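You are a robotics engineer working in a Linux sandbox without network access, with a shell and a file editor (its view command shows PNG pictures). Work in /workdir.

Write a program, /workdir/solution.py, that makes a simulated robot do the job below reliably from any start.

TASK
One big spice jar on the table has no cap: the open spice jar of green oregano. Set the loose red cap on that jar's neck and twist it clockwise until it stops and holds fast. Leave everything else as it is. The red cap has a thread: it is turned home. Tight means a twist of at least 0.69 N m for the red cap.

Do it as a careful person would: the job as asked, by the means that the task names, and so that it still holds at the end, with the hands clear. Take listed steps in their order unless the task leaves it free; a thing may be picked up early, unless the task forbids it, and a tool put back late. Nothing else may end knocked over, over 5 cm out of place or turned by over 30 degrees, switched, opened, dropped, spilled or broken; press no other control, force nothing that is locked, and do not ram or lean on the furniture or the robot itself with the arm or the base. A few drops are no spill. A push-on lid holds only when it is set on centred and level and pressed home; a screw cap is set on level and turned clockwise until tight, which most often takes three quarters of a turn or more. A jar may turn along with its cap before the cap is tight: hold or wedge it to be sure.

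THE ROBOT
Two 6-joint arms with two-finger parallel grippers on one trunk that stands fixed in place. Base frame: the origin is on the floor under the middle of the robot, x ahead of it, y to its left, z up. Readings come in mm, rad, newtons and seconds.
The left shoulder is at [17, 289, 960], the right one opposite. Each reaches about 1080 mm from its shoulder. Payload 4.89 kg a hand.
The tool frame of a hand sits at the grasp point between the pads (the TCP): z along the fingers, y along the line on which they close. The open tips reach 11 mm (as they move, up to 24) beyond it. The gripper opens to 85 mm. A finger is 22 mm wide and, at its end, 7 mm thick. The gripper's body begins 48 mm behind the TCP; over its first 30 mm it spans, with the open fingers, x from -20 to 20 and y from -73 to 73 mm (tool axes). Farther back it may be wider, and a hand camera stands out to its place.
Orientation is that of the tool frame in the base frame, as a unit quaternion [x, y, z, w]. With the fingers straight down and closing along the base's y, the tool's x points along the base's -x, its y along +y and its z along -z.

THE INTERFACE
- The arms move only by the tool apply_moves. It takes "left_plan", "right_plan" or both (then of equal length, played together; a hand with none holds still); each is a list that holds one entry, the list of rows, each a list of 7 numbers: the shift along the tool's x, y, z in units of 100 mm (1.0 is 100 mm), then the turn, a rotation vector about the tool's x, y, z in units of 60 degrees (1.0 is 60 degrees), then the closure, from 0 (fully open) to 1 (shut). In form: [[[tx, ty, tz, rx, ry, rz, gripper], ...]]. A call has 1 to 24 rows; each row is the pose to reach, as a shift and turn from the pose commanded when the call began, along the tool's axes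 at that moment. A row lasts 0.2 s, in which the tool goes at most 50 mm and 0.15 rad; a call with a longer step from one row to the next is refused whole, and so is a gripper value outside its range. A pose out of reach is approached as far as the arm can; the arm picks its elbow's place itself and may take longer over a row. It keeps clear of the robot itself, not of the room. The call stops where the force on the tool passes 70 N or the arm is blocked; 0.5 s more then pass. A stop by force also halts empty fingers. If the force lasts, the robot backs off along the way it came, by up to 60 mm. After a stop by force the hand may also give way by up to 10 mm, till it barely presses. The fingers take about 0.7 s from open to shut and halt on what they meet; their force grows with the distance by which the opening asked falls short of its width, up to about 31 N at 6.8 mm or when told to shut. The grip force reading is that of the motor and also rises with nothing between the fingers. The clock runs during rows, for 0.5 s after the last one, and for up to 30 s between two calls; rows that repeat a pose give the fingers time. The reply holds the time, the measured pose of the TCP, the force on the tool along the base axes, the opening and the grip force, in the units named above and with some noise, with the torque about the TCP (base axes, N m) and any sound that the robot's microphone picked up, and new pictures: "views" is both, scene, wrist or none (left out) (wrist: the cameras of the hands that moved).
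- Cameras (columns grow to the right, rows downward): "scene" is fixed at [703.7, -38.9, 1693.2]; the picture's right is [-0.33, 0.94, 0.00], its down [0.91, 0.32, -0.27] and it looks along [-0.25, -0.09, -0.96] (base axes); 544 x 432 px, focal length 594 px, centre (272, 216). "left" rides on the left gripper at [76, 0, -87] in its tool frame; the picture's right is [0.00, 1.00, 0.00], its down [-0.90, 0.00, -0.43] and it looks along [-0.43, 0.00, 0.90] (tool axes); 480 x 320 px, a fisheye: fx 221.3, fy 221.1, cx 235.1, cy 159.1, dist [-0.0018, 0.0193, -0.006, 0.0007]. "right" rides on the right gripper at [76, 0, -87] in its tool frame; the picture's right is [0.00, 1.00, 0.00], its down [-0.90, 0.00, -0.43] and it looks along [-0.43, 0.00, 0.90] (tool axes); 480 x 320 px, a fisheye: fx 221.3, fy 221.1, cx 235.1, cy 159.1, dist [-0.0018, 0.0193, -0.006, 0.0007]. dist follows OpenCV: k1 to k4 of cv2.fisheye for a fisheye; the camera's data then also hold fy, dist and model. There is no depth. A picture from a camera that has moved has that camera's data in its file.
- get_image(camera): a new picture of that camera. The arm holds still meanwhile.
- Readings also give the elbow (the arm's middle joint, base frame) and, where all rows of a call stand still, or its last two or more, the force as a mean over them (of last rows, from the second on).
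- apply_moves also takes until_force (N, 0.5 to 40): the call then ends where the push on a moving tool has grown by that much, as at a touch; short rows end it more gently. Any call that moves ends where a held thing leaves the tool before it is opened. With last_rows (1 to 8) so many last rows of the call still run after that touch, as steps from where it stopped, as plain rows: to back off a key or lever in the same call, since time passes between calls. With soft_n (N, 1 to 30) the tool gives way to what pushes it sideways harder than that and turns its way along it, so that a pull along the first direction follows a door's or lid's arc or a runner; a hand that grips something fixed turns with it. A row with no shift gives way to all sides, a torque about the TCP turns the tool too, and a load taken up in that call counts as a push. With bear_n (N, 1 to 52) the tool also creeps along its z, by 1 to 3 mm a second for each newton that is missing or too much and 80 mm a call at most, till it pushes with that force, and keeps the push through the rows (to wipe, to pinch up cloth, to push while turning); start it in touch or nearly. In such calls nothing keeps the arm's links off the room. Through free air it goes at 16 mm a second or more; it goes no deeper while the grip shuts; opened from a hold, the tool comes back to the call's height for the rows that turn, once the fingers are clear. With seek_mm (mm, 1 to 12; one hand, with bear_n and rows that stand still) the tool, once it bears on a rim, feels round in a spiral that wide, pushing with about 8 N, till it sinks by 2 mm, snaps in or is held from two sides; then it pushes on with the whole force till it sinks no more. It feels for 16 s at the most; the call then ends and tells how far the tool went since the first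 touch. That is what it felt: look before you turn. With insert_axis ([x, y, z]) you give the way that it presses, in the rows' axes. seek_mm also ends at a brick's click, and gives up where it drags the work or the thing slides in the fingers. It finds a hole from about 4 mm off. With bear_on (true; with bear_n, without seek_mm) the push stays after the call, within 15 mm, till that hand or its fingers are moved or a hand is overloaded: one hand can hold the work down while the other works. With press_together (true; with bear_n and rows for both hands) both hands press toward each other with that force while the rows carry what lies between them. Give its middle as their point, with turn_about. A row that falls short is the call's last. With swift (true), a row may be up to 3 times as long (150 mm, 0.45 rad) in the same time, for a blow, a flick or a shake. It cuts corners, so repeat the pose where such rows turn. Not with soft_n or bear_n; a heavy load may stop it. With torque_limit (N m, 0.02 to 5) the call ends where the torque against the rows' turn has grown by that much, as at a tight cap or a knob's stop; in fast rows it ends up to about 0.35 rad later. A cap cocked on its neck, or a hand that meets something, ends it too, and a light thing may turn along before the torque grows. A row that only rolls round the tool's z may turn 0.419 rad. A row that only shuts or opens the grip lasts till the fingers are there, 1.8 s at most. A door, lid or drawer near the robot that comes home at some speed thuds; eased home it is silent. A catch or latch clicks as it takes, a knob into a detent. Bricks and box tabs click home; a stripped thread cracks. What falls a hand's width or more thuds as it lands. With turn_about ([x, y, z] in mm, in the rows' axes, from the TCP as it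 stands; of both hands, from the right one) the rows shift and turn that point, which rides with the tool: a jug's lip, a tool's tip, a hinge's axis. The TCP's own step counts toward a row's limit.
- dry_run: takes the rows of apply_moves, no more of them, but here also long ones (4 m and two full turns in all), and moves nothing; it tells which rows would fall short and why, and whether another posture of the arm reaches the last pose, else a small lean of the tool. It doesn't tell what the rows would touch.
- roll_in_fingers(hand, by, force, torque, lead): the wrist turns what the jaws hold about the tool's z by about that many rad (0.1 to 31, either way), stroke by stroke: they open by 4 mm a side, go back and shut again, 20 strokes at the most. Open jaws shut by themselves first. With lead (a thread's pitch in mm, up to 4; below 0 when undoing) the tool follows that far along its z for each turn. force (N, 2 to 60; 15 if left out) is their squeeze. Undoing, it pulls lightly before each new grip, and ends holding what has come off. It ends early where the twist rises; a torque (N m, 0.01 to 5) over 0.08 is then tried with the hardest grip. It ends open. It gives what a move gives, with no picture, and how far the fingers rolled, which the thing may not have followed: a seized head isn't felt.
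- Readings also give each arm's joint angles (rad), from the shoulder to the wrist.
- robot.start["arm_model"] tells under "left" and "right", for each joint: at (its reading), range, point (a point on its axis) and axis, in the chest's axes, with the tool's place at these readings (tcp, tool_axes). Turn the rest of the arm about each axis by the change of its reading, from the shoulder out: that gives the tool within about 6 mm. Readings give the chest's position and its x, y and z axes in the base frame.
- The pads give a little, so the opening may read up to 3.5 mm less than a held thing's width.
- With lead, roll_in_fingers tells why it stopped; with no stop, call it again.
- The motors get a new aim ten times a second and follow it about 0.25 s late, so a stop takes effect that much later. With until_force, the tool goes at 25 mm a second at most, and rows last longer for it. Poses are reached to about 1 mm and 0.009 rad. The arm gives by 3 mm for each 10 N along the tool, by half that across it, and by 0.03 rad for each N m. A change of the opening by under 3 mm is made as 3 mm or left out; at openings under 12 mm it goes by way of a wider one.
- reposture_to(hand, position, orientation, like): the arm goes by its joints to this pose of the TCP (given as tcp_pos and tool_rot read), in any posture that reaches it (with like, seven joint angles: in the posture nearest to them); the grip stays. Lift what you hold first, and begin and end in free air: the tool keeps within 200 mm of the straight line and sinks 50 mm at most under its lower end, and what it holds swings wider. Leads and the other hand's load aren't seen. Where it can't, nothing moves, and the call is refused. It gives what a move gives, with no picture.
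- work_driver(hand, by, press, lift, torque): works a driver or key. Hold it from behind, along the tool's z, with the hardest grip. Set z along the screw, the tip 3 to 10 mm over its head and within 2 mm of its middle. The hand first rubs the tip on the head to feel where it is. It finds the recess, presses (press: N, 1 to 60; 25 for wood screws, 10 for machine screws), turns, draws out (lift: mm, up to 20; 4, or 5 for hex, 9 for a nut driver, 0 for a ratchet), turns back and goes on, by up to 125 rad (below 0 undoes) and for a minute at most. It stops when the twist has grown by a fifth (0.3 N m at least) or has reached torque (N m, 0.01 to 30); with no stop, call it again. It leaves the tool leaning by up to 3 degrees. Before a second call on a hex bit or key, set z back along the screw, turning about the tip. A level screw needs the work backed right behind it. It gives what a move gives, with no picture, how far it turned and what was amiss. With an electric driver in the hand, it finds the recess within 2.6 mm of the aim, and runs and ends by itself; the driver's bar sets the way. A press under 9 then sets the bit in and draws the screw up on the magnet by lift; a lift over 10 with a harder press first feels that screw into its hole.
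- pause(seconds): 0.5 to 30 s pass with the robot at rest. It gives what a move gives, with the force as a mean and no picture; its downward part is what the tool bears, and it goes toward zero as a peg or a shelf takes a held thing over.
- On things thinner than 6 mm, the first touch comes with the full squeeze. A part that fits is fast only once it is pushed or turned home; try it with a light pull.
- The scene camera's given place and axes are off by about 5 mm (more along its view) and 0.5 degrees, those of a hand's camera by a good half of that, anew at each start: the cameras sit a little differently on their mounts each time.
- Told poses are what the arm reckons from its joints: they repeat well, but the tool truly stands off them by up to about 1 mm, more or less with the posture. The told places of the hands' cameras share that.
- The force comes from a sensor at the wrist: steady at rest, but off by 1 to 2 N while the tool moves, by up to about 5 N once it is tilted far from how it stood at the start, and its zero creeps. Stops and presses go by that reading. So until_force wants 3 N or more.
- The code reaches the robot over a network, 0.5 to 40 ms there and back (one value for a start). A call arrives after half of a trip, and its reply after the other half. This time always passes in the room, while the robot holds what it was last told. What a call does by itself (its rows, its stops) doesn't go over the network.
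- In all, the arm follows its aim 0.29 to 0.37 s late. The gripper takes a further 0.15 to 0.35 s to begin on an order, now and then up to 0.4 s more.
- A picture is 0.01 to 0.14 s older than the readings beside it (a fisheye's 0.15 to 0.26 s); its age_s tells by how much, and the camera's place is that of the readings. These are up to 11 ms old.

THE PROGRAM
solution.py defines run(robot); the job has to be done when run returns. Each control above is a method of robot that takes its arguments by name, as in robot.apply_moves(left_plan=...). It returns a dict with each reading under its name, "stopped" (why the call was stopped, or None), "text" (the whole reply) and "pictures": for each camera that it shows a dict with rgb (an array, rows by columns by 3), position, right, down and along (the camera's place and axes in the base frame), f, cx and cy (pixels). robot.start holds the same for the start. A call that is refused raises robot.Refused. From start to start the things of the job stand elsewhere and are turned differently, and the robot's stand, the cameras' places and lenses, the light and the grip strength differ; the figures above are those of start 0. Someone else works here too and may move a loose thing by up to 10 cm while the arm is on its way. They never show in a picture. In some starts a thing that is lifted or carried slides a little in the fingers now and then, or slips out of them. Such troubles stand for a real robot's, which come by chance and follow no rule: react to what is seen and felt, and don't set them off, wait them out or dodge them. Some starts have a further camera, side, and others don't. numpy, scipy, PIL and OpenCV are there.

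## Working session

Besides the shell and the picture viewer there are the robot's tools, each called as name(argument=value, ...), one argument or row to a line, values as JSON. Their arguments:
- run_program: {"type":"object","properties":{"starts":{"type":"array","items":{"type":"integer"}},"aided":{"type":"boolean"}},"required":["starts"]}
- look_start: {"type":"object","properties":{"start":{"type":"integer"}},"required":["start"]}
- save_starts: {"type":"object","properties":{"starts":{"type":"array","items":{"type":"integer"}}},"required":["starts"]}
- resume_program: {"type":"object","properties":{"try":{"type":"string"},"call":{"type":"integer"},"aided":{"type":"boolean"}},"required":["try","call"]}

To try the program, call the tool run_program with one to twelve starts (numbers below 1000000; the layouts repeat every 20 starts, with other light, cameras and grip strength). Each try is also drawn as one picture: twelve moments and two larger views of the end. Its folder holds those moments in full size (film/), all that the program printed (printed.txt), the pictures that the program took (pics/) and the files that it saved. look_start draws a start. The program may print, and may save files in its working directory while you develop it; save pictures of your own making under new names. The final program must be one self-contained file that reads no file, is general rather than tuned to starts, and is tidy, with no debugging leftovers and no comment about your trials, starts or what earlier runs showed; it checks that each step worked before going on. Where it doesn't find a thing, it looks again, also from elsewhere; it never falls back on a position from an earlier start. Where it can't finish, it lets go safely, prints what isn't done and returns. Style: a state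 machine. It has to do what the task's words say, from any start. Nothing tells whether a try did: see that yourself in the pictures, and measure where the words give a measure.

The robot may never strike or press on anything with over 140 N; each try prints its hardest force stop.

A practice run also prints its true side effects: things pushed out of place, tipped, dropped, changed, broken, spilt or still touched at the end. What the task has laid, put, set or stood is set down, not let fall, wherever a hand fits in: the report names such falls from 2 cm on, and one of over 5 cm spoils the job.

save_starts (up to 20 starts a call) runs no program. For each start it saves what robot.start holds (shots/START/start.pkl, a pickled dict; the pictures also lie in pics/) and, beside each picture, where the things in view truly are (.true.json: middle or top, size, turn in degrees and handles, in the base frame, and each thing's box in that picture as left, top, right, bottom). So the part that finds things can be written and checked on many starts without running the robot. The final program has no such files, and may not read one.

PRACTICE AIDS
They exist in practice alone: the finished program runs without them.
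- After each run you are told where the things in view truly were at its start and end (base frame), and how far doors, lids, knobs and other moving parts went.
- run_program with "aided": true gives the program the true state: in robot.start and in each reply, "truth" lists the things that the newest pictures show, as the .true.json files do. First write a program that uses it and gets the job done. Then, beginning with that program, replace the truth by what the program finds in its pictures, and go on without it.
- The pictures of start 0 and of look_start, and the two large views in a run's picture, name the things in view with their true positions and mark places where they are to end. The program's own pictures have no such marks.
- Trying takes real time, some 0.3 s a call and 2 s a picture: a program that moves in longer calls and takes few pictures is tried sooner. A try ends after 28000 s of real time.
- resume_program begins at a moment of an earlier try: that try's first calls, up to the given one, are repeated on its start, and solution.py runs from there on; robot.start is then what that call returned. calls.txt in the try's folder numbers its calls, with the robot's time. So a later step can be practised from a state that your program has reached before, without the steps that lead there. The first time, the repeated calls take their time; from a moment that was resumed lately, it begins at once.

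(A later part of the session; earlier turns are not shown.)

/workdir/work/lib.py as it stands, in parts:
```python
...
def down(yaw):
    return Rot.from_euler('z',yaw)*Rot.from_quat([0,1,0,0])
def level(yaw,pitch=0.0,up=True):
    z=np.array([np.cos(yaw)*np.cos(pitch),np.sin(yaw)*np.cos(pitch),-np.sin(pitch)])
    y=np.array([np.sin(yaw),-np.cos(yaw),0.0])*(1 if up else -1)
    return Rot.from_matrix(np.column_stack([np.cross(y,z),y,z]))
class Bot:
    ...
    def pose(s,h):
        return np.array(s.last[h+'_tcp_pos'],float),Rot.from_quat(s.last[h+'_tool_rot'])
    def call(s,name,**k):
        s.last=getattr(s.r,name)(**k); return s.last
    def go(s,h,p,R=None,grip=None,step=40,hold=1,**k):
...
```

resume_program(
  try="runs/003_start3",
  call=12,
  aided=true,
)

```text
start 3: the program ran to its end; ended at 154 s after 56 calls; force stops 0; side effects: table spice is still touched; table spice/cap is still touched; picture: runs/006_start3/film.png
truly, at the start (base frame, mm): big spice jar middle [628.0, -72.0, 842.0], turned -80.0 degrees; red cap middle [700.0, -265.0, 935.0], turned -164.0 degrees; red cap middle [692.0, -185.0, 935.0], turned -172.0 degrees; lid middle [785.0, -315.0, 988.0], turned -130.0 degrees; small pot lid middle [765.0, 25.0, 893.0], turned 180.0 degrees; red cap middle [650.0, 100.0, 769.0], turned 180.0 degrees; big spice jar middle [700.0, -265.0, 842.0], turned -164.0 degrees; slotted wooden block middle [818.0, 230.0, 852.0], turned 179.0 degrees; big spice jar middle [692.0, -185.0, 842.0], turned -172.0 degrees; flatbread press lid middle [667.0, -480.0, 886.0], turned to 0.0 degrees (shut 0.0, open 60.0); vinegar bottle middle [785.0, -315.0, 876.0], turned -130.0 degrees; steel pot middle [765.0, 25.0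, 817.0], turned 180.0 degrees; round flatbread press middle [679.0, -503.0, 891.0], turned -152.0 degrees; clear food tub middle [797.0, -122.0, 820.0], turned 180.0 degrees
truly, at the end (base frame, mm): big spice jar middle [628.0, -72.0, 843.0], turned -79.0 degrees; red cap middle [628.0, -72.0, 959.0], turned -157.0 degrees; big spice jar middle [692.0, -185.0, 842.0], turned -172.0 degrees; red cap middle [692.0, -185.0, 935.0], turned -172.0 degrees; steel pot middle [765.0, 25.0, 817.0], turned 180.0 degrees; small pot lid middle [765.0, 25.0, 893.0], turned 180.0 degrees; clear food tub middle [797.0, -122.0, 820.0], turned 180.0 degrees; big spice jar middle [700.0, -265.0, 842.0], turned -164.0 degrees; red cap middle [700.0, -265.0, 935.0], turned -164.0 degrees; napkin ring middle [859.0, -225.0, 777.0], turned -180.0 degrees; tall mug middle [923.0, -22.0, 823.0], turned 10.0 degrees; lid middle [785.0, -315.0, 988.0], turned -130.0 degrees; vinegar bottle middle [785.0, -315.0, 876.0], turned -130.0 degrees; clear bag middle [885.0, -225.0, 808.0]; napkin ring middle [911.0, -225.0, 777.0], turned 180.0 degrees; slotted wooden block middle [818.0, 230.0, 852.0], turned 179.0 degrees
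truly, parts that move: flatbread press lid turns from 0 (shut) to 60 (open) degrees: 0 at the start, 0 to 0 on the way, 0 at the end
28.0, -72.0, 943.0], 10, 134.0)]
   back [629.9, -71.2, 955.0] [0.2, -0.5, -0.7] [0.06, 0.05, 0.01] 56.0  [] [([628.0, -72.0, 843.0], 0, -79.0), ([628.0, -72.0, 941.0], 9, -157.0)]
   lift [629.9, -71.1, 974.9] [0.7, -0.5, -0.3] [0.11, 0.11, 0.0] 56.0  [] [([628.0, -72.0, 843.0], 0, -79.0), ([628.0, -72.0, 961.0], 9, -157.0)]
0 0 6
STOP stopped in row 10 (left hand): the force on the tool changed by as much as was asked; the commanded pose now lies on the row's line, as far along as the tool got
   touch [629.1, -72.5, 953.5] [0.3, -0.9, -0.1] [0.13, 0.04, 0.02] 56.0 stopped in row 10 (left hand): [] [([628.0, -72.0, 843.0], 0, -79.0), ([628.0, -73.0, 940.0], 6, 180.0)]
   bear [629.3, -72.2, 952.0] [-1.0, 1.2, 7.3] [0.0, -0.14, 0.04] 56.0  [] [([628.0, -72.0, 843.0], 0, -79.0), ([628.0, -72.0, 938.0], 0, 180.0)]
   turn [628.5, -73.1, 951.2] [-1.2, 0.3, 6.2] [0.17, -0.03, 0.05] 56.0  [] [([628.0, -72.0, 843.0], 0, -79.0), ([628.0, -72.0, 938.0], 0, 134.0)]
   pull [628.4, -73.0, 952.0] [0.4, -0.8, -4.3] [0.12, -0.06, 0.03] 56.0  [] [([628.0, -72.0, 843.0], 0, -79.0), ([628.0, -72.0, 938.0], 0, 134.0)]
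   back [628.6, -71.9, 951.9] [0.1, -0.7, -0.8] [0.15, 0.01, 0.01] 56.0  [] [([628.0, -72.0, 843.0], 0, -79.0), ([628.0, -73.0, 938.0], 1, -157.0)]
   lift [628.8, -72.0, 972.2] [-0.2, -0.3, -0.8] [0.05, -0.02, 0.0] 56.0  [] [([628.0, -72.0, 843.0], 0, -79.0), ([628.0, -73.0, 959.0], 1, -157.0)]
0 0 3
STOP stopped in row 11 (left hand): the force on the tool changed by as much as was asked; the commanded pose now lies on the row's line, as far along as the tool got
   touch [628.3, -71.8, 951.9] [-0.2, -0.3, 1.3] [0.05, 0.12, 0.0] 56.0 stopped in row 11 (left hand): [] [([628.0, -72.0, 843.0], 0, -79.0), ([628.0, -72.0, 938.0], 0, 180.0)]
   bear [628.3, -71.6, 951.8] [-0.5, 0.0, 6.8] [0.08, 0.2, 0.0] 56.0  [] [([628.0, -72.0, 843.0], 0, -79.0), ([628.0, -72.0, 938.0], 0, 180.0)]
   turn [628.3, -72.3, 951.4] [-1.7, 1.8, 8.1] [0.04, 0.15, 0.07] 56.0  [] [([628.0, -72.0, 843.0], 0, -79.0), ([628.0, -72.0, 938.0], 0, 134.0)]
   pull [628.3, -72.3, 951.4] [0.0, 0.2, -2.4] [0.01, 0.05, 0.06] 56.0  [] [([628.0, -72.0, 843.0], 0, -79.0), ([628.0, -72.0, 938.0], 0, 134.0)]
   back [628.8, -71.8, 952.5] [0.1, 0.7, -0.2] [-0.05, 0.06, 0.02] 56.0  [] [([628.0, -72.0, 843.0], 0, -79.0), ([628.0, -72.0, 939.0], 0, -157.0)]
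   lift [628.5, -71.8, 972.8] [-0.6, -0.6, -0.2] [0.12, -0.08, 0.0] 56.0  [] [([628.0, -72.0, 843.0], 0, -79.0), ([628.0, -72.0, 959.0], 0, -157.0)]
```

```bash
cd /workdir; grep -v STOP $(ls -d runs/* | tail -1)/printed.txt | cut -c1-230
```

```text
0 12 0
   touch [628.3, -59.9, 948.6] [0.3, -0.3, 0.2] [0.04, 0.03, 0.03] 56.0 stopped in row 14 (left hand): [] [([628.0, -72.0, 843.0], 0, -79.0), ([629.0, -60.0, 935.0], 0, -180.0)]
   bear [628.4, -59.9, 948.4] [-0.5, 1.0, 7.9] [-0.09, 0.14, -0.02] 56.0  [] [([628.0, -72.0, 843.0], 0, -79.0), ([629.0, -60.0, 935.0], 0, 180.0)]
   turn [627.9, -61.0, 948.4] [2.3, -2.4, 7.2] [-0.04, 0.31, 0.08] 56.0  [] [([628.0, -72.0, 843.0], 0, -80.0), ([628.0, -61.0, 935.0], 0, 134.0)]
   pull [628.0, -60.1, 948.4] [0.0, -1.0, -0.2] [0.16, 0.0, 0.01] 56.0  [] [([628.0, -72.0, 843.0], 0, -79.0), ([628.0, -61.0, 935.0], 0, 134.0)]
   back [627.4, -60.8, 948.8] [-0.4, -0.4, -0.6] [0.07, -0.05, 0.02] 56.0  [] [([628.0, -72.0, 843.0], 0, -79.0), ([628.0, -61.0, 935.0], 0, -157.0)]
   lift [627.5, -60.8, 969.0] [0.8, 0.5, -1.3] [-0.06, 0.13, -0.01] 56.0  [] [([628.0, -72.0, 843.0], 0, -79.0), ([628.0, -61.0, 955.0], 0, -157.0)]
0 8 0
   touch [628.3, -64.5, 948.6] [0.1, -0.1, 0.7] [0.0, 0.04, 0.03] 56.0 stopped in row 13 (left hand): [] [([628.0, -72.0, 843.0], 0, -79.0), ([629.0, -65.0, 935.0], 1, -180.0)]
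   bear [628.2, -64.5, 948.4] [-1.6, 1.5, 9.4] [-0.13, -0.12, 0.01] 56.0  [] [([628.0, -72.0, 843.0], 0, -79.0), ([629.0, -65.0, 935.0], 0, -180.0)]
   turn [628.8, -64.9, 948.5] [1.9, -2.2, 7.2] [-0.06, 0.08, 0.09] 56.0  [] [([628.0, -72.0, 843.0], 0, -79.0), ([629.0, -65.0, 935.0], 0, 134.0)]
   pull [628.0, -64.4, 948.5] [0.7, -1.0, 0.4] [0.16, 0.1, 0.02] 56.0  [] [([628.0, -72.0, 843.0], 0, -79.0), ([628.0, -65.0, 935.0], 0, 134.0)]
   back [628.6, -64.5, 948.5] [0.7, -0.4, 0.1] [0.07, 0.11, 0.02] 56.0  [] [([628.0, -72.0, 843.0], 0, -79.0), ([629.0, -65.0, 935.0], 0, -157.0)]
   lift [628.8, -64.5, 968.9] [0.6, -1.4, -0.9] [0.21, 0.09, 0.01] 56.0  [] [([628.0, -72.0, 843.0], 0, -79.0), ([629.0, -65.0, 955.0], 0, -157.0)]
0 5 0
   touch [628.3, -67.1, 948.4] [-0.6, -0.4, 1.1] [0.08, -0.07, 0.03] 56.0 stopped in row 13 (left hand): [] [([628.0, -72.0, 843.0], 0, -79.0), ([629.0, -67.0, 935.0], 0, 180.0)]
   bear [628.3, -67.1, 948.3] [-2.2, 0.8, 8.5] [-0.07, 0.0, -0.02] 56.0  [] [([628.0, -72.0, 843.0], 0, -79.0), ([629.0, -67.0, 935.0], 0, 180.0)]
   turn [628.4, -68.3, 948.1] [1.3, -2.2, 8.3] [-0.17, 0.16, 0.09] 56.0  [] [([628.0, -72.0, 843.0], 0, -80.0), ([629.0, -69.0, 935.0], 0, 134.0)]
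   pull [627.9, -67.7, 949.3] [-0.1, -0.3, -0.2] [0.06, -0.01, 0.03] 56.0  [] [([628.0, -72.0, 843.0], 0, -79.0), ([628.0, -68.0, 935.0], 0, 134.0)]
   back [628.0, -67.7, 948.4] [0.2, -1.0, 1.0] [0.16, 0.04, 0.01] 56.0  [] [([628.0, -72.0, 843.0], 0, -79.0), ([629.0, -68.0, 935.0], 0, -157.0)]
   lift [628.5, -67.8, 967.8] [0.8, -0.3, -0.5] [0.03, 0.13, 0.0] 56.0  [] [([628.0, -72.0, 843.0], 0, -79.0), ([629.0, -68.0, 954.0], 0, -157.0)]
3 0 0
   touch [631.7, -71.7, 948.3] [-0.2, -0.5, -0.1] [0.07, -0.04, 0.02] 56.0 stopped in row 14 (left hand): [] [([628.0, -72.0, 843.0], 0, -79.0), ([632.0, -72.0, 935.0], 0, 180.0)]
   bear [631.6, -71.7, 948.3] [-3.1, 1.1, 8.4] [-0.14, -0.06, -0.05] 56.0  [] [([628.0, -72.0, 843.0], 0, -79.0), ([632.0, -72.0, 935.0], 0, 180.0)]
   turn [631.2, -72.2, 948.4] [1.2, -3.1, 8.2] [-0.02, 0.16, 0.09] 56.0  [] [([628.0, -72.0, 843.0], 0, -80.0), ([632.0, -73.0, 935.0], 0, 134.0)]
   pull [630.9, -72.1, 949.4] [-0.3, -0.5, 0.5] [0.07, -0.03, 0.02] 56.0  [] [([628.0, -72.0, 843.0], 0, -79.0), ([631.0, -72.0, 936.0], 1, 134.0)]
   back [631.2, -72.0, 948.5] [0.4, -0.5, -0.7] [0.08, 0.06, 0.02] 56.0  [] [([628.0, -72.0, 843.0], 0, -79.0), ([632.0, -72.0, 935.0], 0, -157.0)]
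   lift [631.2, -71.8, 967.9] [-0.2, -0.4, 0.1] [0.06, -0.03, 0.0] 56.0  [] [([628.0, -72.0, 843.0], 0, -79.0), ([632.0, -72.0, 954.0], 0, -157.0)]
0 0 10
   touch [630.8, -71.7, 955.2] [-0.8, -1.0, 0.1] [0.16, -0.11, 0.0] 56.0 stopped in row 10 (left hand): [] [([628.0, -72.0, 843.0], 0, -79.0), ([629.0, -72.0, 942.0], 10, 180.0)]
   bear [630.8, -72.1, 955.1] [-2.0, 0.0, 8.3] [0.15, -0.18, 0.01] 56.0  [] [([628.0, -72.0, 843.0], 0, -79.0), ([629.0, -72.0, 942.0], 10, 180.0)]
   turn [629.8, -73.8, 955.0] [1.2, 1.1, 7.5] [0.0, -0.02, 0.03] 56.0  [] [([628.0, -72.0, 843.0], 0, -79.0), ([629.0, -72.0, 941.0], 10, 134.0)]
   pull [629.8, -73.8, 956.2] [0.6, -0.5, -0.3] [0.07, 0.09, 0.02] 56.0  [] [([628.0, -72.0, 843.0], 0, -79.0), ([628.0, -72.0, 943.0], 10, 134.0)]
   back [629.9, -71.2, 955.0] [0.2, -0.5, -0.7] [0.06, 0.05, 0.01] 56.0  [] [([628.0, -72.0, 843.0], 0, -79.0), ([628.0, -72.0, 941.0], 9, -157.0)]
   lift [629.9, -71.1, 974.9] [0.7, -0.5, -0.3] [0.11, 0.11, 0.0] 56.0  [] [([628.0, -72.0, 843.0], 0, -79.0), ([628.0, -72.0, 961.0], 9, -157.0)]
0 0 6
   touch [629.1, -72.5, 953.5] [0.3, -0.9, -0.1] [0.13, 0.04, 0.02] 56.0 stopped in row 10 (left hand): [] [([628.0, -72.0, 843.0], 0, -79.0), ([628.0, -73.0, 940.0], 6, 180.0)]
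   bear [629.3, -72.2, 952.0] [-1.0, 1.2, 7.3] [0.0, -0.14, 0.04] 56.0  [] [([628.0, -72.0, 843.0], 0, -79.0), ([628.0, -72.0, 938.0], 0, 180.0)]
   turn [628.5, -73.1, 951.2] [-1.2, 0.3, 6.2] [0.17, -0.03, 0.05] 56.0  [] [([628.0, -72.0, 843.0], 0, -79.0), ([628.0, -72.0, 938.0], 0, 134.0)]
   pull [628.4, -73.0, 952.0] [0.4, -0.8, -4.3] [0.12, -0.06, 0.03] 56.0  [] [([628.0, -72.0, 843.0], 0, -79.0), ([628.0, -72.0, 938.0], 0, 134.0)]
   back [628.6, -71.9, 951.9] [0.1, -0.7, -0.8] [0.15, 0.01, 0.01] 56.0  [] [([628.0, -72.0, 843.0], 0, -79.0), ([628.0, -73.0, 938.0], 1, -157.0)]
   lift [628.8, -72.0, 972.2] [-0.2, -0.3, -0.8] [0.05, -0.02, 0.0] 56.0  [] [([628.0, -72.0, 843.0], 0, -79.0), ([628.0, -73.0, 959.0], 1, -157.0)]
0 0 3
   touch [628.3, -71.8, 951.9] [-0.2, -0.3, 1.3] [0.05, 0.12, 0.0] 56.0 stopped in row 11 (left hand): [] [([628.0, -72.0, 843.0], 0, -79.0), ([628.0, -72.0, 938.0], 0, 180.0)]
   bear [628.3, -71.6, 951.8] [-0.5, 0.0, 6.8] [0.08, 0.2, 0.0] 56.0  [] [([628.0, -72.0, 843.0], 0, -79.0), ([628.0, -72.0, 938.0], 0, 180.0)]
   turn [628.3, -72.3, 951.4] [-1.7, 1.8, 8.1] [0.04, 0.15, 0.07] 56.0  [] [([628.0, -72.0, 843.0], 0, -79.0), ([628.0, -72.0, 938.0], 0, 134.0)]
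   pull [628.3, -72.3, 951.4] [0.0, 0.2, -2.4] [0.01, 0.05, 0.06] 56.0  [] [([628.0, -72.0, 843.0], 0, -79.0), ([628.0, -72.0, 938.0], 0, 134.0)]
   back [628.8, -71.8, 952.5] [0.1, 0.7, -0.2] [-0.05, 0.06, 0.02] 56.0  [] [([628.0, -72.0, 843.0], 0, -79.0), ([628.0, -72.0, 939.0], 0, -157.0)]
   lift [628.5, -71.8, 972.8] [-0.6, -0.6, -0.2] [0.12, -0.08, 0.0] 56.0  [] [([628.0, -72.0, 843.0], 0, -79.0), ([628.0, -72.0, 959.0], 0, -157.0)]
```

```bash
cd /workdir && cat > work/e6.py <<'E'
def lean(az,tilt):
    return Rot.from_rotvec(tilt*np.array([-np.sin(az),np.cos(az),0]))*down(az+np.pi)
def run(robot):
    b=Bot(robot); out=open('notes.txt','w')
    def things():
        T=b.last['truth']
        jars=[t for t in T if t['name']=='big spice jar']; caps=[t for t in T if t['name']=='red cap' and t['yaw'] not in(-172,-164)]
        jars=[t for t in jars if t['yaw'] not in(-172,-164)]
        return (jars[0] if jars else None),(caps[0] if caps else None)
    def note(tag):
        j,c=things(); p,R=b.pose('left')
        print(tag,b.last['clock'],'jar',j and (j['centre'],j['yaw']),'cap',c and (c['centre'],c['tilt']),'inhand',c and np.round(R.inv().apply(c['centre']-p)),b.last['left_grip_width'],(b.last['stopped'] or '')[:60],b.last.get('sound',''),file=out,flush=True)
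    note('start')
    j,c=things(); J=np.array(j['centre']); C=np.array(c['centre'])
    R=lean(np.radians(110),np.radians(18)); z=R.apply([0,0,1])
    for k in range(3):
        b.go('left',C-230*z,R,grip=0.15); note('hover')
        b.go('left',C-110*z,R); note('hover2')
        j,c=things()
        if np.linalg.norm(C-c['centre'])>3: C=np.array(c['centre']); b.go('left',b.pose('left')[0]+[0,0,100]); continue
        b.go('left',C-50*z,R,until_force=6); note('hover3')
        j,c=things()
        if np.linalg.norm(C-c['centre'])>3: C=np.array(c['centre']); b.go('left',b.pose('left')[0]+[0,0,150]); continue
        break
    b.go('left',C-15*z,R,until_force=6); note('down')
    b.go('left',C-15*z,R,grip=1.0,hold=3); note('grip')
    b.go('left',C-45*z,R); note('lift')
    b.go('left',C-230*z,R); note('lift2')
    j,c=things(); J=np.array(j['centre']); yaw=np.radians((j['yaw']+45)%90-45)
    Rr=level(yaw); a=np.array([np.cos(yaw),np.sin(yaw),0])
    b.call('reposture_to',hand='right',position=[J[0]-130,J[1]-150,1050],orientation=list(Rr.as_quat())); note('rep')
    b.go('right',J-130*a+[0,0,-15],Rr); note('r1')
    b.go('right',J-70*a+[0,0,-15],Rr); note('r2')
    b.go('left',[J[0],J[1],1000],R); note('carry')
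    b.go('left',[J[0],J[1],965],R); note('carry2')
    b.call('pause',seconds=3); note('pause')
E
cat work/lib.py work/e6.py > solution.py
```

```text
(no output)
```

run_program(
  starts=[0,1,2,4,5,6,8,9],
  aided=true,
)

```text
start 0: the program ran to its end; ended at 29 s after 13 calls; force stops 0; side effects: table spice/cap is still touched; picture: runs/007_start0/film.png
truly, at the start (base frame, mm): big spice jar middle [634.0, -109.0, 842.0], turned -5.0 degrees; red cap middle [692.0, -235.0, 935.0], turned -172.0 degrees; red cap middle [700.0, -315.0, 935.0], turned -164.0 degrees; small pot lid middle [765.0, -25.0, 893.0], turned -180.0 degrees; red cap middle [650.0, 50.0, 769.0], turned -180.0 degrees; lid middle [785.0, -365.0, 988.0], turned -130.0 degrees; slotted wooden block middle [818.0, 180.0, 852.0], turned 179.0 degrees; steel pot middle [765.0, -25.0, 817.0], turned -180.0 degrees; big spice jar middle [692.0, -235.0, 842.0], turned -172.0 degrees; big spice jar middle [700.0, -315.0, 842.0], turned -164.0 degrees; flatbread press lid middle [667.0, -530.0, 886.0], turned to 0.0 degrees (shut 0.0, open 60.0); vinegar bottle middle [785.0, -365.0, 876.0], turned -130.0 degrees
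truly, at the end (base frame, mm): big spice jar middle [634.0, -109.0, 842.0], turned -5.0 degrees; red cap middle [637.0, -113.0, 951.0], turned -180.0 degrees; red cap middle [692.0, -235.0, 935.0], turned -172.0 degrees; small pot lid middle [765.0, -25.0, 893.0], turned -180.0 degrees; big spice jar middle [692.0, -235.0, 842.0], turned -172.0 degrees; steel pot middle [765.0, -25.0, 817.0], turned -180.0 degrees; red cap middle [700.0, -315.0, 935.0], turned -164.0 degrees; clear food tub middle [797.0, -172.0, 820.0], turned -180.0 degrees; big spice jar middle [700.0, -315.0, 842.0], turned -164.0 degrees; lid middle [785.0, -365.0, 988.0], turned -130.0 degrees; tall mug middle [923.0, -72.0, 823.0], turned 10.0 degrees; vinegar bottle middle [785.0, -365.0, 876.0], turned -130.0 degrees; napkin ring middle [859.0, -275.0, 777.0], turned -180.0 degrees; clear bag middle [885.0, -275.0, 808.0]; slotted wooden block middle [818.0, 180.0, 852.0], turned 179.0 degrees; napkin ring middle [911.0, -275.0, 777.0], turned -180.0 degrees
truly, parts that move: flatbread press lid turns from 0 (shut) to 60 (open) degrees: 0 at the start, 0 to 0 on the way, 0 at the end

start 1: the program ran to its end; ended at 30 s after 13 calls; force stops 0; side effects: table spice/cap is still touched; picture: runs/007_start1/film.png
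truly, at the start (base frame, mm): big spice jar middle [638.0, -44.0, 842.0], turned 88.0 degrees; red cap middle [700.0, -265.0, 935.0], turned -164.0 degrees; red cap middle [692.0, -185.0, 935.0], turned -172.0 degrees; lid middle [785.0, -315.0, 988.0], turned -130.0 degrees; flatbread press lid middle [667.0, -480.0, 886.0], turned to 0.0 degrees (shut 0.0, open 60.0); big spice jar middle [700.0, -265.0, 842.0], turned -164.0 degrees; big spice jar middle [692.0, -185.0, 842.0], turned -172.0 degrees; vinegar bottle middle [785.0, -315.0, 876.0], turned -130.0 degrees; round flatbread press middle [680.0, -503.0, 891.0], turned -152.0 degrees; red cap middle [650.0, 100.0, 769.0], turned -180.0 degrees; small pot lid middle [765.0, 25.0, 893.0], turned -180.0 degrees; white cap middle [865.0, -515.0, 1029.0], turned -160.0 degrees; slotted wooden block middle [818.0, 230.0, 852.0], turned 179.0 degrees; clear food tub middle [797.0, -122.0, 820.0], turned -180.0 degrees; steel pot middle [765.0, 25.0, 817.0], turned -180.0 degrees; gallon jug middle [870.0, -527.0, 891.0], turned -160.0 degrees
truly, at the end (base frame, mm): big spice jar middle [638.0, -44.0, 842.0], turned 88.0 degrees; red cap middle [639.0, -48.0, 952.0], turned 180.0 degrees; red cap middle [692.0, -185.0, 935.0], turned -172.0 degrees; small pot lid middle [765.0, 25.0, 893.0], turned -180.0 degrees; big spice jar middle [692.0, -185.0, 842.0], turned -172.0 degrees; steel pot middle [765.0, 25.0, 817.0], turned -180.0 degrees; red cap middle [700.0, -265.0, 935.0], turned -164.0 degrees; clear food tub middle [797.0, -122.0, 820.0], turned -180.0 degrees; big spice jar middle [700.0, -265.0, 842.0], turned -164.0 degrees; lid middle [785.0, -315.0, 988.0], turned -130.0 degrees; tall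 mug middle [923.0, -22.0, 823.0], turned 10.0 degrees; vinegar bottle middle [785.0, -315.0, 876.0], turned -130.0 degrees; slotted wooden block middle [818.0, 230.0, 852.0], turned 179.0 degrees; napkin ring middle [859.0, -225.0, 777.0], turned -180.0 degrees; clear bag middle [885.0, -225.0, 808.0]; napkin ring middle [911.0, -225.0, 777.0], turned -180.0 degrees
truly, parts that move: flatbread press lid turns from 0 (shut) to 60 (open) degrees: 0 at the start, 0 to 0 on the way, 0 at the end

start 2: the program ran to its end; ended at 31 s after 13 calls; force stops 0; side effects: table spice/cap is still touched; picture: runs/007_start2/film.png
truly, at the start (base frame, mm): big spice jar middle [682.0, -8.0, 842.0], turned 68.0 degrees; red cap middle [742.0, -135.0, 935.0], turned -172.0 degrees; red cap middle [750.0, -215.0, 935.0], turned -164.0 degrees; lid middle [835.0, -265.0, 988.0], turned -130.0 degrees; big spice jar middle [742.0, -135.0, 842.0], turned -172.0 degrees; big spice jar middle [750.0, -215.0, 842.0], turned -164.0 degrees; red cap middle [700.0, 150.0, 769.0], turned -180.0 degrees; small pot lid middle [815.0, 75.0, 893.0], turned -180.0 degrees; flatbread press lid middle [717.0, -430.0, 886.0], turned to 0.0 degrees (shut 0.0, open 60.0); vinegar bottle middle [835.0, -265.0, 876.0], turned -130.0 degrees
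truly, at the end (base frame, mm): big spice jar middle [682.0, -8.0, 842.0], turned 68.0 degrees; red cap middle [684.0, -12.0, 946.0], turned 173.0 degrees; red cap middle [742.0, -135.0, 935.0], turned -172.0 degrees; small pot lid middle [815.0, 75.0, 893.0], turned -180.0 degrees; big spice jar middle [742.0, -135.0, 842.0], turned -172.0 degrees; steel pot middle [815.0, 75.0, 817.0], turned -180.0 degrees; red cap middle [750.0, -215.0, 935.0], turned -164.0 degrees; clear food tub middle [847.0, -72.0, 820.0], turned -180.0 degrees; big spice jar middle [750.0, -215.0, 842.0], turned -164.0 degrees; lid middle [835.0, -265.0, 988.0], turned -130.0 degrees; tall mug middle [973.0, 28.0, 823.0], turned 10.0 degrees; vinegar bottle middle [835.0, -265.0, 876.0], turned -130.0 degrees; clear bag middle [935.0, -175.0, 808.0]; slotted wooden block middle [868.0, 280.0, 852.0], turned 179.0 degrees; flatbread press lid middle [717.0, -430.0, 886.0], turned to 0.0 degrees (shut 0.0, open 60.0)
truly, parts that move: flatbread press lid turns from 0 (shut) to 60 (open) degrees: 0 at the start, 0 to 0 on the way, 0 at the end

start 4: the program ran to its end; ended at 29 s after 13 calls; force stops 0; side effects: table spice/cap is still touched; picture: runs/007_start4/film.png
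truly, at the start (base frame, mm): big spice jar middle [683.0, 1.0, 842.0], turned 176.0 degrees; red cap middle [750.0, -265.0, 935.0], turned -164.0 degrees; red cap middle [742.0, -185.0, 935.0], turned -172.0 degrees; lid middle [835.0, -315.0, 988.0], turned -130.0 degrees; big spice jar middle [750.0, -265.0, 842.0], turned -164.0 degrees; big spice jar middle [742.0, -185.0, 842.0], turned -172.0 degrees; flatbread press lid middle [717.0, -480.0, 886.0], turned to 0.0 degrees (shut 0.0, open 60.0); vinegar bottle middle [835.0, -315.0, 876.0], turned -130.0 degrees; round flatbread press middle [729.0, -503.0, 891.0], turned -152.0 degrees; white cap middle [915.0, -515.0, 1029.0], turned -160.0 degrees; clear food tub middle [847.0, -122.0, 820.0], turned 180.0 degrees; small pot lid middle [815.0, 25.0, 893.0], turned 180.0 degrees; red cap middle [700.0, 100.0, 769.0], turned 180.0 degrees; slotted wooden block middle [868.0, 230.0, 852.0], turned 179.0 degrees; clear bag middle [935.0, -225.0, 808.0]; napkin ring middle [909.0, -225.0, 777.0], turned -180.0 degrees
truly, at the end (base frame, mm): big spice jar middle [683.0, 1.0, 842.0], turned 176.0 degrees; red cap middle [684.0, -4.0, 951.0], turned -180.0 degrees; small pot lid middle [815.0, 25.0, 893.0], turned 180.0 degrees; red cap middle [742.0, -185.0, 935.0], turned -172.0 degrees; steel pot middle [815.0, 25.0, 817.0], turned 180.0 degrees; big spice jar middle [742.0, -185.0, 842.0], turned -172.0 degrees; clear food tub middle [847.0, -122.0, 820.0], turned 180.0 degrees; red cap middle [750.0, -265.0, 935.0], turned -164.0 degrees; big spice jar middle [750.0, -265.0, 842.0], turned -164.0 degrees; slotted wooden block middle [868.0, 230.0, 852.0], turned 179.0 degrees; tall mug middle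 [973.0, -22.0, 823.0], turned 10.0 degrees; lid middle [835.0, -315.0, 988.0], turned -130.0 degrees; vinegar bottle middle [835.0, -315.0, 876.0], turned -130.0 degrees; napkin ring middle [909.0, -225.0, 777.0], turned -180.0 degrees; clear bag middle [935.0, -225.0, 808.0]; napkin ring middle [961.0, -225.0, 777.0], turned 180.0 degrees
truly, parts that move: flatbread press lid turns from 0 (shut) to 60 (open) degrees: 0 at the start, 0 to 0 on the way, 0 at the end

start 5: the program ran to its end; ended at 30 s after 13 calls; force stops 0; side effects: table spice/cap is still touched; picture: runs/007_start5/film.png
truly, at the start (base frame, mm): big spice jar middle [633.0, 31.0, 842.0], turned -17.0 degrees; red cap middle [700.0, -215.0, 935.0], turned -164.0 degrees; red cap middle [692.0, -135.0, 935.0], turned -172.0 degrees; lid middle [785.0, -265.0, 988.0], turned -130.0 degrees; red cap middle [650.0, 150.0, 769.0], turned 180.0 degrees; big spice jar middle [700.0, -215.0, 842.0], turned -164.0 degrees; big spice jar middle [692.0, -135.0, 842.0], turned -172.0 degrees; flatbread press lid middle [667.0, -430.0, 886.0], turned to 0.0 degrees (shut 0.0, open 60.0); small pot lid middle [765.0, 75.0, 893.0], turned 180.0 degrees; slotted wooden block middle [818.0, 280.0, 852.0], turned 179.0 degrees; vinegar bottle middle [785.0, -265.0, 876.0], turned -130.0 degrees; round flatbread press middle [679.0, -453.0, 891.0], turned -152.0 degrees; steel pot middle [765.0, 75.0, 817.0], turned 180.0 degrees
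truly, at the end (base frame, mm): big spice jar middle [633.0, 31.0, 842.0], turned -17.0 degrees; red cap middle [635.0, 27.0, 951.0], turned -180.0 degrees; small pot lid middle [765.0, 75.0, 893.0], turned 180.0 degrees; red cap middle [692.0, -135.0, 935.0], turned -172.0 degrees; steel pot middle [765.0, 75.0, 817.0], turned 180.0 degrees; big spice jar middle [692.0, -135.0, 842.0], turned -172.0 degrees; clear food tub middle [797.0, -72.0, 820.0], turned 180.0 degrees; red cap middle [700.0, -215.0, 935.0], turned -164.0 degrees; big spice jar middle [700.0, -215.0, 842.0], turned -164.0 degrees; tall mug middle [923.0, 28.0, 823.0], turned 10.0 degrees; slotted wooden block middle [818.0, 280.0, 852.0], turned 179.0 degrees; lid middle [785.0, -265.0, 988.0], turned -130.0 degrees; vinegar bottle middle [785.0, -265.0, 876.0], turned -130.0 degrees; napkin ring middle [859.0, -175.0, 777.0], turned -180.0 degrees; clear bag middle [885.0, -175.0, 808.0]; napkin ring middle [911.0, -175.0, 777.0], turned 180.0 degrees
truly, parts that move: flatbread press lid turns from 0 (shut) to 60 (open) degrees: 0 at the start, 0 to 0 on the way, 0 at the end

start 6: the program ran to its end; ended at 31 s after 13 calls; force stops 0; side effects: table spice/cap is still touched; picture: runs/007_start6/film.png
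truly, at the start (base frame, mm): big spice jar middle [632.0, -20.0, 842.0], turned -18.0 degrees; red cap middle [692.0, -135.0, 935.0], turned -172.0 degrees; red cap middle [700.0, -215.0, 935.0], turned -164.0 degrees; lid middle [785.0, -265.0, 988.0], turned -130.0 degrees; big spice jar middle [692.0, -135.0, 842.0], turned -172.0 degrees; big spice jar middle [700.0, -215.0, 842.0], turned -164.0 degrees; flatbread press lid middle [667.0, -430.0, 886.0], turned to 0.0 degrees (shut 0.0, open 60.0); vinegar bottle middle [785.0, -265.0, 876.0], turned -130.0 degrees; small pot lid middle [765.0, 75.0, 893.0], turned 180.0 degrees; red cap middle [650.0, 150.0, 769.0], turned 180.0 degrees; clear food tub middle [797.0, -72.0, 820.0], turned 180.0 degrees; round flatbread press middle [679.0, -453.0, 891.0], turned -152.0 degrees; slotted wooden block middle [818.0, 280.0, 852.0], turned 179.0 degrees
truly, at the end (base frame, mm): big spice jar middle [632.0, -20.0, 842.0], turned -18.0 degrees; red cap middle [635.0, -25.0, 952.0], turned -180.0 degrees; red cap middle [692.0, -135.0, 935.0], turned -172.0 degrees; small pot lid middle [765.0, 75.0, 893.0], turned 180.0 degrees; big spice jar middle [692.0, -135.0, 842.0], turned -172.0 degrees; red cap middle [700.0, -215.0, 935.0], turned -164.0 degrees; steel pot middle [765.0, 75.0, 817.0], turned 180.0 degrees; clear food tub middle [797.0, -72.0, 820.0], turned 180.0 degrees; big spice jar middle [700.0, -215.0, 842.0], turned -164.0 degrees; lid middle [785.0, -265.0, 988.0], turned -130.0 degrees; vinegar bottle middle [785.0, -265.0, 876.0], turned -130.0 degrees; tall mug middle [923.0, 28.0, 823.0], turned 10.0 degrees; napkin ring middle [859.0, -175.0, 777.0], turned -180.0 degrees; clear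 bag middle [885.0, -175.0, 808.0]; slotted wooden block middle [818.0, 280.0, 852.0], turned 179.0 degrees; napkin ring middle [911.0, -175.0, 777.0], turned 180.0 degrees
truly, parts that move: flatbread press lid turns from 0 (shut) to 60 (open) degrees: 0 at the start, 0 to 0 on the way, 0 at the end

start 8: the program ran to its end; ended at 30 s after 13 calls; force stops 0; side effects: table spice/cap is still touched; picture: runs/007_start8/film.png
truly, at the start (base frame, mm): big spice jar middle [635.0, -60.0, 842.0], turned -171.0 degrees; lid middle [785.0, -315.0, 988.0], turned -130.0 degrees; red cap middle [700.0, -265.0, 935.0], turned -164.0 degrees; flatbread press lid middle [667.0, -480.0, 886.0], turned to 0.0 degrees (shut 0.0, open 60.0); red cap middle [692.0, -185.0, 935.0], turned -172.0 degrees; white cap middle [865.0, -515.0, 1029.0], turned -160.0 degrees; round flatbread press middle [679.0, -503.0, 891.0], turned -152.0 degrees; vinegar bottle middle [785.0, -315.0, 876.0], turned -130.0 degrees; big spice jar middle [700.0, -265.0, 842.0], turned -164.0 degrees; big spice jar middle [692.0, -185.0, 842.0], turned -172.0 degrees; gallon jug middle [869.0, -528.0, 891.0], turned -160.0 degrees; small pot lid middle [765.0, 25.0, 893.0], turned 180.0 degrees; red cap middle [650.0, 100.0, 769.0], turned 180.0 degrees; slotted wooden block middle [818.0, 230.0, 852.0], turned 179.0 degrees; clear bag middle [885.0, -225.0, 808.0]; steel pot middle [765.0, 25.0, 817.0], turned 180.0 degrees
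truly, at the end (base frame, mm): big spice jar middle [635.0, -60.0, 842.0], turned -171.0 degrees; red cap middle [637.0, -63.0, 951.0], turned 180.0 degrees; red cap middle [692.0, -185.0, 935.0], turned -172.0 degrees; big spice jar middle [692.0, -185.0, 842.0], turned -172.0 degrees; small pot lid middle [765.0, 25.0, 893.0], turned 180.0 degrees; red cap middle [700.0, -265.0, 935.0], turned -164.0 degrees; steel pot middle [765.0, 25.0, 817.0], turned 180.0 degrees; clear food tub middle [797.0, -122.0, 820.0], turned 180.0 degrees; big spice jar middle [700.0, -265.0, 842.0], turned -164.0 degrees; lid middle [785.0, -315.0, 988.0], turned -130.0 degrees; tall mug middle [923.0, -22.0, 823.0], turned 10.0 degrees; vinegar bottle middle [785.0, -315.0, 876.0], turned -130.0 degrees; napkin ring middle [859.0, -225.0, 777.0], turned -180.0 degrees; clear bag middle [885.0, -225.0, 808.0]; slotted wooden block middle [818.0, 230.0, 852.0], turned 179.0 degrees; napkin ring middle [911.0, -225.0, 777.0], turned 180.0 degrees
truly, parts that move: flatbread press lid turns from 0 (shut) to 60 (open) degrees: 0 at the start, 0 to 0 on the way, 0 at the end

start 9: the program ran to its end; ended at 30 s after 13 calls; force stops 0; side effects: table spice/cap is still touched; picture: runs/007_start9/film.png
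truly, at the start (base frame, mm): big spice jar middle [627.0, -65.0, 842.0], turned 179.0 degrees; red cap middle [700.0, -265.0, 935.0], turned -164.0 degrees; lid middle [785.0, -315.0, 988.0], turned -130.0 degrees; red cap middle [692.0, -185.0, 935.0], turned -172.0 degrees; big spice jar middle [700.0, -265.0, 842.0], turned -164.0 degrees; flatbread press lid middle [667.0, -480.0, 886.0], turned to 0.0 degrees (shut 0.0, open 60.0); vinegar bottle middle [785.0, -315.0, 876.0], turned -130.0 degrees; big spice jar middle [692.0, -185.0, 842.0], turned -172.0 degrees; white cap middle [865.0, -515.0, 1029.0], turned -160.0 degrees; round flatbread press middle [679.0, -503.0, 891.0], turned -152.0 degrees; red cap middle [650.0, 100.0, 769.0], turned 180.0 degrees; small pot lid middle [765.0, 25.0, 893.0], turned 180.0 degrees; slotted wooden block middle [818.0, 230.0, 852.0], turned 179.0 degrees; clear food tub middle [797.0, -122.0, 820.0], turned 180.0 degrees; steel pot middle [765.0, 25.0, 817.0], turned 180.0 degrees; gallon jug middle [869.0, -528.0, 891.0], turned -160.0 degrees
truly, at the end (base frame, mm): big spice jar middle [627.0, -65.0, 842.0], turned 179.0 degrees; red cap middle [628.0, -69.0, 952.0], turned -180.0 degrees; red cap middle [692.0, -185.0, 935.0], turned -172.0 degrees; big spice jar middle [692.0, -185.0, 842.0], turned -172.0 degrees; small pot lid middle [765.0, 25.0, 893.0], turned 180.0 degrees; red cap middle [700.0, -265.0, 935.0], turned -164.0 degrees; steel pot middle [765.0, 25.0, 817.0], turned 180.0 degrees; clear food tub middle [797.0, -122.0, 820.0], turned 180.0 degrees; big spice jar middle [700.0, -265.0, 842.0], turned -164.0 degrees; lid middle [785.0, -315.0, 988.0], turned -130.0 degrees; vinegar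 bottle middle [785.0, -315.0, 876.0], turned -130.0 degrees; tall mug middle [923.0, -22.0, 823.0], turned 10.0 degrees; napkin ring middle [859.0, -225.0, 777.0], turned -180.0 degrees; clear bag middle [885.0, -225.0, 808.0]; slotted wooden block middle [818.0, 230.0, 852.0], turned 179.0 degrees; napkin ring middle [911.0, -225.0, 777.0], turned 180.0 degrees
truly, parts that move: flatbread press lid turns from 0 (shut) to 60 (open) degrees: 0 at the start, 0 to 0 on the way, 0 at the end
```

```bash
cd /workdir; for d in $(ls -d runs/* | tail -8); do echo $d; awk '{k=$0; sub(/^[^ ]+ [^ ]+ /,"",k); print}' $d/notes.txt | sed 's/\.0\b//g' | grep -E '^(start|down|grip|lift|carry2|pause)' | cut -c1-150 ; done
```

```text
runs/007_start0
start 0 jar ([634, -109, 842], -5) cap ([650, 50, 769], 0) inhand [-102.  -68.  301.] 85.1  
down 9.7 jar ([634, -109, 842], -5) cap ([650, 50, 769], 0) inhand [-0.  0. 15.] 72.4  
grip 11.8 jar ([634, -109, 842], -5) cap ([651, 50, 770], 0) inhand [ 0.  0. 14.] 56  
lift 12.8 jar ([634, -109, 842], -5) cap ([647, 59, 797], 0) inhand [ 0.  1. 15.] 56  
lift2 14.7 jar ([634, -109, 842], -5) cap ([628, 113, 973], 0) inhand [-0.  0. 15.] 56  
carry2 25.9 jar ([634, -109, 842], -5) cap ([637, -113, 951], 0) inhand [-0.  1. 15.] 56  
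pause 29.4 jar ([634, -109, 842], -5) cap ([637, -113, 951], 0) inhand [-0.  1. 16.] 56  
runs/007_start1
start 0 jar ([638, -44, 842], 88) cap ([650, 100, 769], 0) inhand [-128. -104.  341.] 85.2  
down 9.7 jar ([638, -44, 842], 88) cap ([650, 100, 769], 0) inhand [ 0.  0. 15.] 72.5  
grip 11.8 jar ([638, -44, 842], 88) cap ([650, 100, 770], 0) inhand [ 0. -0. 14.] 55.9  
lift 12.8 jar ([638, -44, 842], 88) cap ([647, 109, 798], 0) inhand [ 0. -0. 14.] 55.9  
lift2 14.7 jar ([638, -44, 842], 88) cap ([626, 164, 974], 1) inhand [ 0.  0. 14.] 55.9  
carry2 26.2 jar ([638, -44, 842], 88) cap ([639, -48, 952], 0) inhand [ 0.  0. 14.] 55.9  
pause 29.7 jar ([638, -44, 842], 88) cap ([639, -48, 952], 0) inhand [ 0. -0. 14.] 55.9  
runs/007_start2
start 0 jar ([682, -8, 842], 68) cap ([700, 150, 769], 0) inhand [-178.  -54.  358.] 85.2  
down 9.8 jar ([682, -8, 842], 68) cap ([700, 150, 769], 0) inhand [-0. -1. 15.] 72.3  
grip 11.9 jar ([682, -8, 842], 68) cap ([700, 150, 770], 0) inhand [-0. -0. 14.] 56.1  
lift 12.9 jar ([682, -8, 842], 68) cap ([696, 158, 798], 0) inhand [-0. -0. 14.] 56.1  
lift2 14.8 jar ([682, -8, 842], 68) cap ([677, 212, 970], 0) inhand [ 1. -0. 19.] 55.2  
carry2 27 jar ([682, -8, 842], 68) cap ([684, -12, 946], 0) inhand [ 2.  0. 20.] 55.2  
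pause 30.5 jar ([682, -8, 842], 68) cap ([684, -12, 946], 0) inhand [ 2.  0. 20.] 55.2  
runs/007_start4
start 0 jar ([683, 1, 842], 176) cap ([700, 100, 769], 0) inhand [-155. -223.  338.] 85.3  
down 9.5 jar ([683, 1, 842], 176) cap ([700, 100, 769], 0) inhand [-0.  0. 15.] 72.4  
grip 11.5 jar ([683, 1, 842], 176) cap ([700, 100, 770], 0) inhand [-1. -0. 14.] 55.9  
lift 12.5 jar ([683, 1, 842], 176) cap ([697, 107, 798], 0) inhand [-1. -0. 14.] 55.9  
lift2 14.3 jar ([683, 1, 842], 176) cap ([677, 162, 974], 0) inhand [-1. -0. 15.] 55.9  
carry2 25.5 jar ([683, 1, 842], 176) cap ([685, -4, 951], 0) inhand [-1.  1. 15.] 55.9  
pause 29 jar ([683, 1, 842], 176) cap ([685, -4, 951], 0) inhand [-1.  1. 15.] 55.9  
runs/007_start5
start 0 jar ([633, 31, 842], -17) cap ([650, 150, 769], 0) inhand [-139. -154.  305.] 85  
down 9.7 jar ([633, 31, 842], -17) cap ([650, 150, 769], 0) inhand [ 0.  0. 15.] 72.4  
grip 11.7 jar ([633, 31, 842], -17) cap ([650, 151, 770], 0) inhand [ 0.  0. 14.] 56  
lift 12.7 jar ([633, 31, 842], -17) cap ([647, 159, 798], 0) inhand [ 0. -0. 14.] 56  
lift2 14.4 jar ([633, 31, 842], -17) cap ([627, 213, 974], 0) inhand [ 0.  0. 14.] 56  
carry2 26.3 jar ([633, 31, 842], -17) cap ([635, 27, 951], 0) inhand [ 0.  0. 14.] 56  
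pause 29.8 jar ([633, 31, 842], -17) cap ([635, 27, 951], 0) inhand [ 0.  0. 14.] 56  
runs/007_start6
start 0 jar ([632, -20, 842], -18) cap ([650, 150, 769], 0) inhand [-149.  -98.  368.] 85.1  
down 9.9 jar ([632, -20, 842], -18) cap ([650, 150, 769], 0) inhand [-0.  1. 15.] 72.6  
grip 12 jar ([632, -20, 842], -18) cap ([651, 150, 770], 0) inhand [-1.  1. 14.] 55.9  
lift 13.1 jar ([632, -20, 842], -18) cap ([648, 158, 798], 0) inhand [-1.  1. 14.] 55.9  
lift2 14.9 jar ([632, -20, 842], -18) cap ([628, 212, 975], 1) inhand [-1.  1. 14.] 55.9  
carry2 27.5 jar ([632, -20, 842], -18) cap ([635, -25, 952], 0) inhand [-1.  1. 15.] 55.9  
pause 31 jar ([632, -20, 842], -18) cap ([635, -25, 952], 0) inhand [-1.  1. 14.] 55.9  
runs/007_start8
start 0 jar ([635, -60, 842], -171) cap ([650, 100, 769], 0) inhand [-116.  -70.  320.] 85.2  
down 9.9 jar ([635, -60, 842], -171) cap ([650, 100, 769], 0) inhand [ 0. -0. 16.] 72.4  
grip 12.1 jar ([635, -60, 842], -171) cap ([650, 100, 770], 0) inhand [ 0. -0. 14.] 56  
lift 13.2 jar ([635, -60, 842], -171) cap ([647, 109, 797], 1) inhand [-0.  0. 15.] 56  
lift2 15.2 jar ([635, -60, 842], -171) cap ([628, 163, 974], 1) inhand [ 0.  0. 14.] 56  
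carry2 26.3 jar ([635, -60, 842], -171) cap ([637, -64, 951], 0) inhand [-0.  0. 15.] 56  
pause 29.8 jar ([635, -60, 842], -171) cap ([637, -63, 951], 0) inhand [ 0.  1. 15.] 56  
runs/007_start9
start 0 jar ([627, -65, 842], 179) cap ([650, 100, 769], 0) inhand [-125.  -94.  322.] 85.1  
down 9.8 jar ([627, -65, 842], 179) cap ([650, 100, 769], 0) inhand [ 1. -0. 15.] 72.6  
grip 11.9 jar ([627, -65, 842], 179) cap ([650, 100, 770], 0) inhand [-1. -0. 14.] 55.9  
lift 12.9 jar ([627, -65, 842], 179) cap ([647, 109, 798], 1) inhand [-0.  0. 14.] 55.9  
lift2 14.8 jar ([627, -65, 842], 179) cap ([627, 162, 975], 1) inhand [-1. -0. 14.] 55.9  
carry2 26.1 jar ([627, -65, 842], 179) cap ([628, -69, 952], 1) inhand [-0. -1. 14.] 55.9  
pause 29.6 jar ([627, -65, 842], 179) cap ([628, -69, 952], 1) inhand [-0. -1. 14.] 55.9  
```

save_starts(
  starts=[20,21,22,23,24,25,26,27,28,29,30,31,32,33,34,35,36,37,38,39],
)

```text
shots/20: start.pkl, pics/000_scene.true.json, pics/000_right.true.json, pics/000_left.true.json
shots/21: start.pkl, pics/000_scene.true.json, pics/000_right.true.json, pics/000_left.true.json
shots/22: start.pkl, pics/000_scene.true.json, pics/000_right.true.json, pics/000_left.true.json
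shots/23: start.pkl, pics/000_scene.true.json, pics/000_right.true.json, pics/000_left.true.json
shots/24: start.pkl, pics/000_scene.true.json, pics/000_right.true.json, pics/000_left.true.json
shots/25: start.pkl, pics/000_scene.true.json, pics/000_right.true.json, pics/000_left.true.json
shots/26: start.pkl, pics/000_scene.true.json, pics/000_right.true.json, pics/000_left.true.json
shots/27: start.pkl, pics/000_scene.true.json, pics/000_right.true.json, pics/000_left.true.json
shots/28: start.pkl, pics/000_scene.true.json, pics/000_right.true.json, pics/000_left.true.json
shots/29: start.pkl, pics/000_scene.true.json, pics/000_right.true.json, pics/000_left.true.json
shots/30: start.pkl, pics/000_scene.true.json, pics/000_right.true.json, pics/000_left.true.json
shots/31: start.pkl, pics/000_scene.true.json, pics/000_right.true.json, pics/000_left.true.json
shots/32: start.pkl, pics/000_scene.true.json, pics/000_right.true.json, pics/000_left.true.json, pics/000_side.true.json
shots/33: start.pkl, pics/000_scene.true.json, pics/000_right.true.json, pics/000_left.true.json
shots/34: start.pkl, pics/000_scene.true.json, pics/000_right.true.json, pics/000_left.true.json
shots/35: start.pkl, pics/000_scene.true.json, pics/000_right.true.json, pics/000_left.true.json
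shots/36: start.pkl, pics/000_scene.true.json, pics/000_right.true.json, pics/000_left.true.json, pics/000_side.true.json
shots/37: start.pkl, pics/000_scene.true.json, pics/000_right.true.json, pics/000_left.true.json
shots/38: start.pkl, pics/000_scene.true.json, pics/000_right.true.json, pics/000_left.true.json
shots/39: start.pkl, pics/000_scene.true.json, pics/000_right.true.json, pics/000_left.true.json
```

save_starts(
  starts=[40,41,42,43,44,45,46,47,48,49,50,51,52,53,54,55,56,57,58,59],
)

```text
shots/40: start.pkl, pics/000_scene.true.json, pics/000_right.true.json, pics/000_left.true.json
shots/41: start.pkl, pics/000_scene.true.json, pics/000_right.true.json, pics/000_left.true.json
shots/42: start.pkl, pics/000_scene.true.json, pics/000_right.true.json, pics/000_left.true.json
shots/43: start.pkl, pics/000_scene.true.json, pics/000_right.true.json, pics/000_left.true.json
shots/44: start.pkl, pics/000_scene.true.json, pics/000_right.true.json, pics/000_left.true.json
shots/45: start.pkl, pics/000_scene.true.json, pics/000_right.true.json, pics/000_left.true.json
shots/46: start.pkl, pics/000_scene.true.json, pics/000_right.true.json, pics/000_left.true.json
shots/47: start.pkl, pics/000_scene.true.json, pics/000_right.true.json, pics/000_left.true.json
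shots/48: start.pkl, pics/000_scene.true.json, pics/000_right.true.json, pics/000_left.true.json
shots/49: start.pkl, pics/000_scene.true.json, pics/000_right.true.json, pics/000_left.true.json, pics/000_side.true.json
shots/50: start.pkl, pics/000_scene.true.json, pics/000_right.true.json, pics/000_left.true.json
shots/51: start.pkl, pics/000_scene.true.json, pics/000_right.true.json, pics/000_left.true.json
shots/52: start.pkl, pics/000_scene.true.json, pics/000_right.true.json, pics/000_left.true.json
shots/53: start.pkl, pics/000_scene.true.json, pics/000_right.true.json, pics/000_left.true.json, pics/000_side.true.json
shots/54: start.pkl, pics/000_scene.true.json, pics/000_right.true.json, pics/000_left.true.json
shots/55: start.pkl, pics/000_scene.true.json, pics/000_right.true.json, pics/000_left.true.json
shots/56: start.pkl, pics/000_scene.true.json, pics/000_right.true.json, pics/000_left.true.json
shots/57: start.pkl, pics/000_scene.true.json, pics/000_right.true.json, pics/000_left.true.json, pics/000_side.true.json
shots/58: start.pkl, pics/000_scene.true.json, pics/000_right.true.json, pics/000_left.true.json
shots/59: start.pkl, pics/000_scene.true.json, pics/000_right.true.json, pics/000_left.true.json
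```

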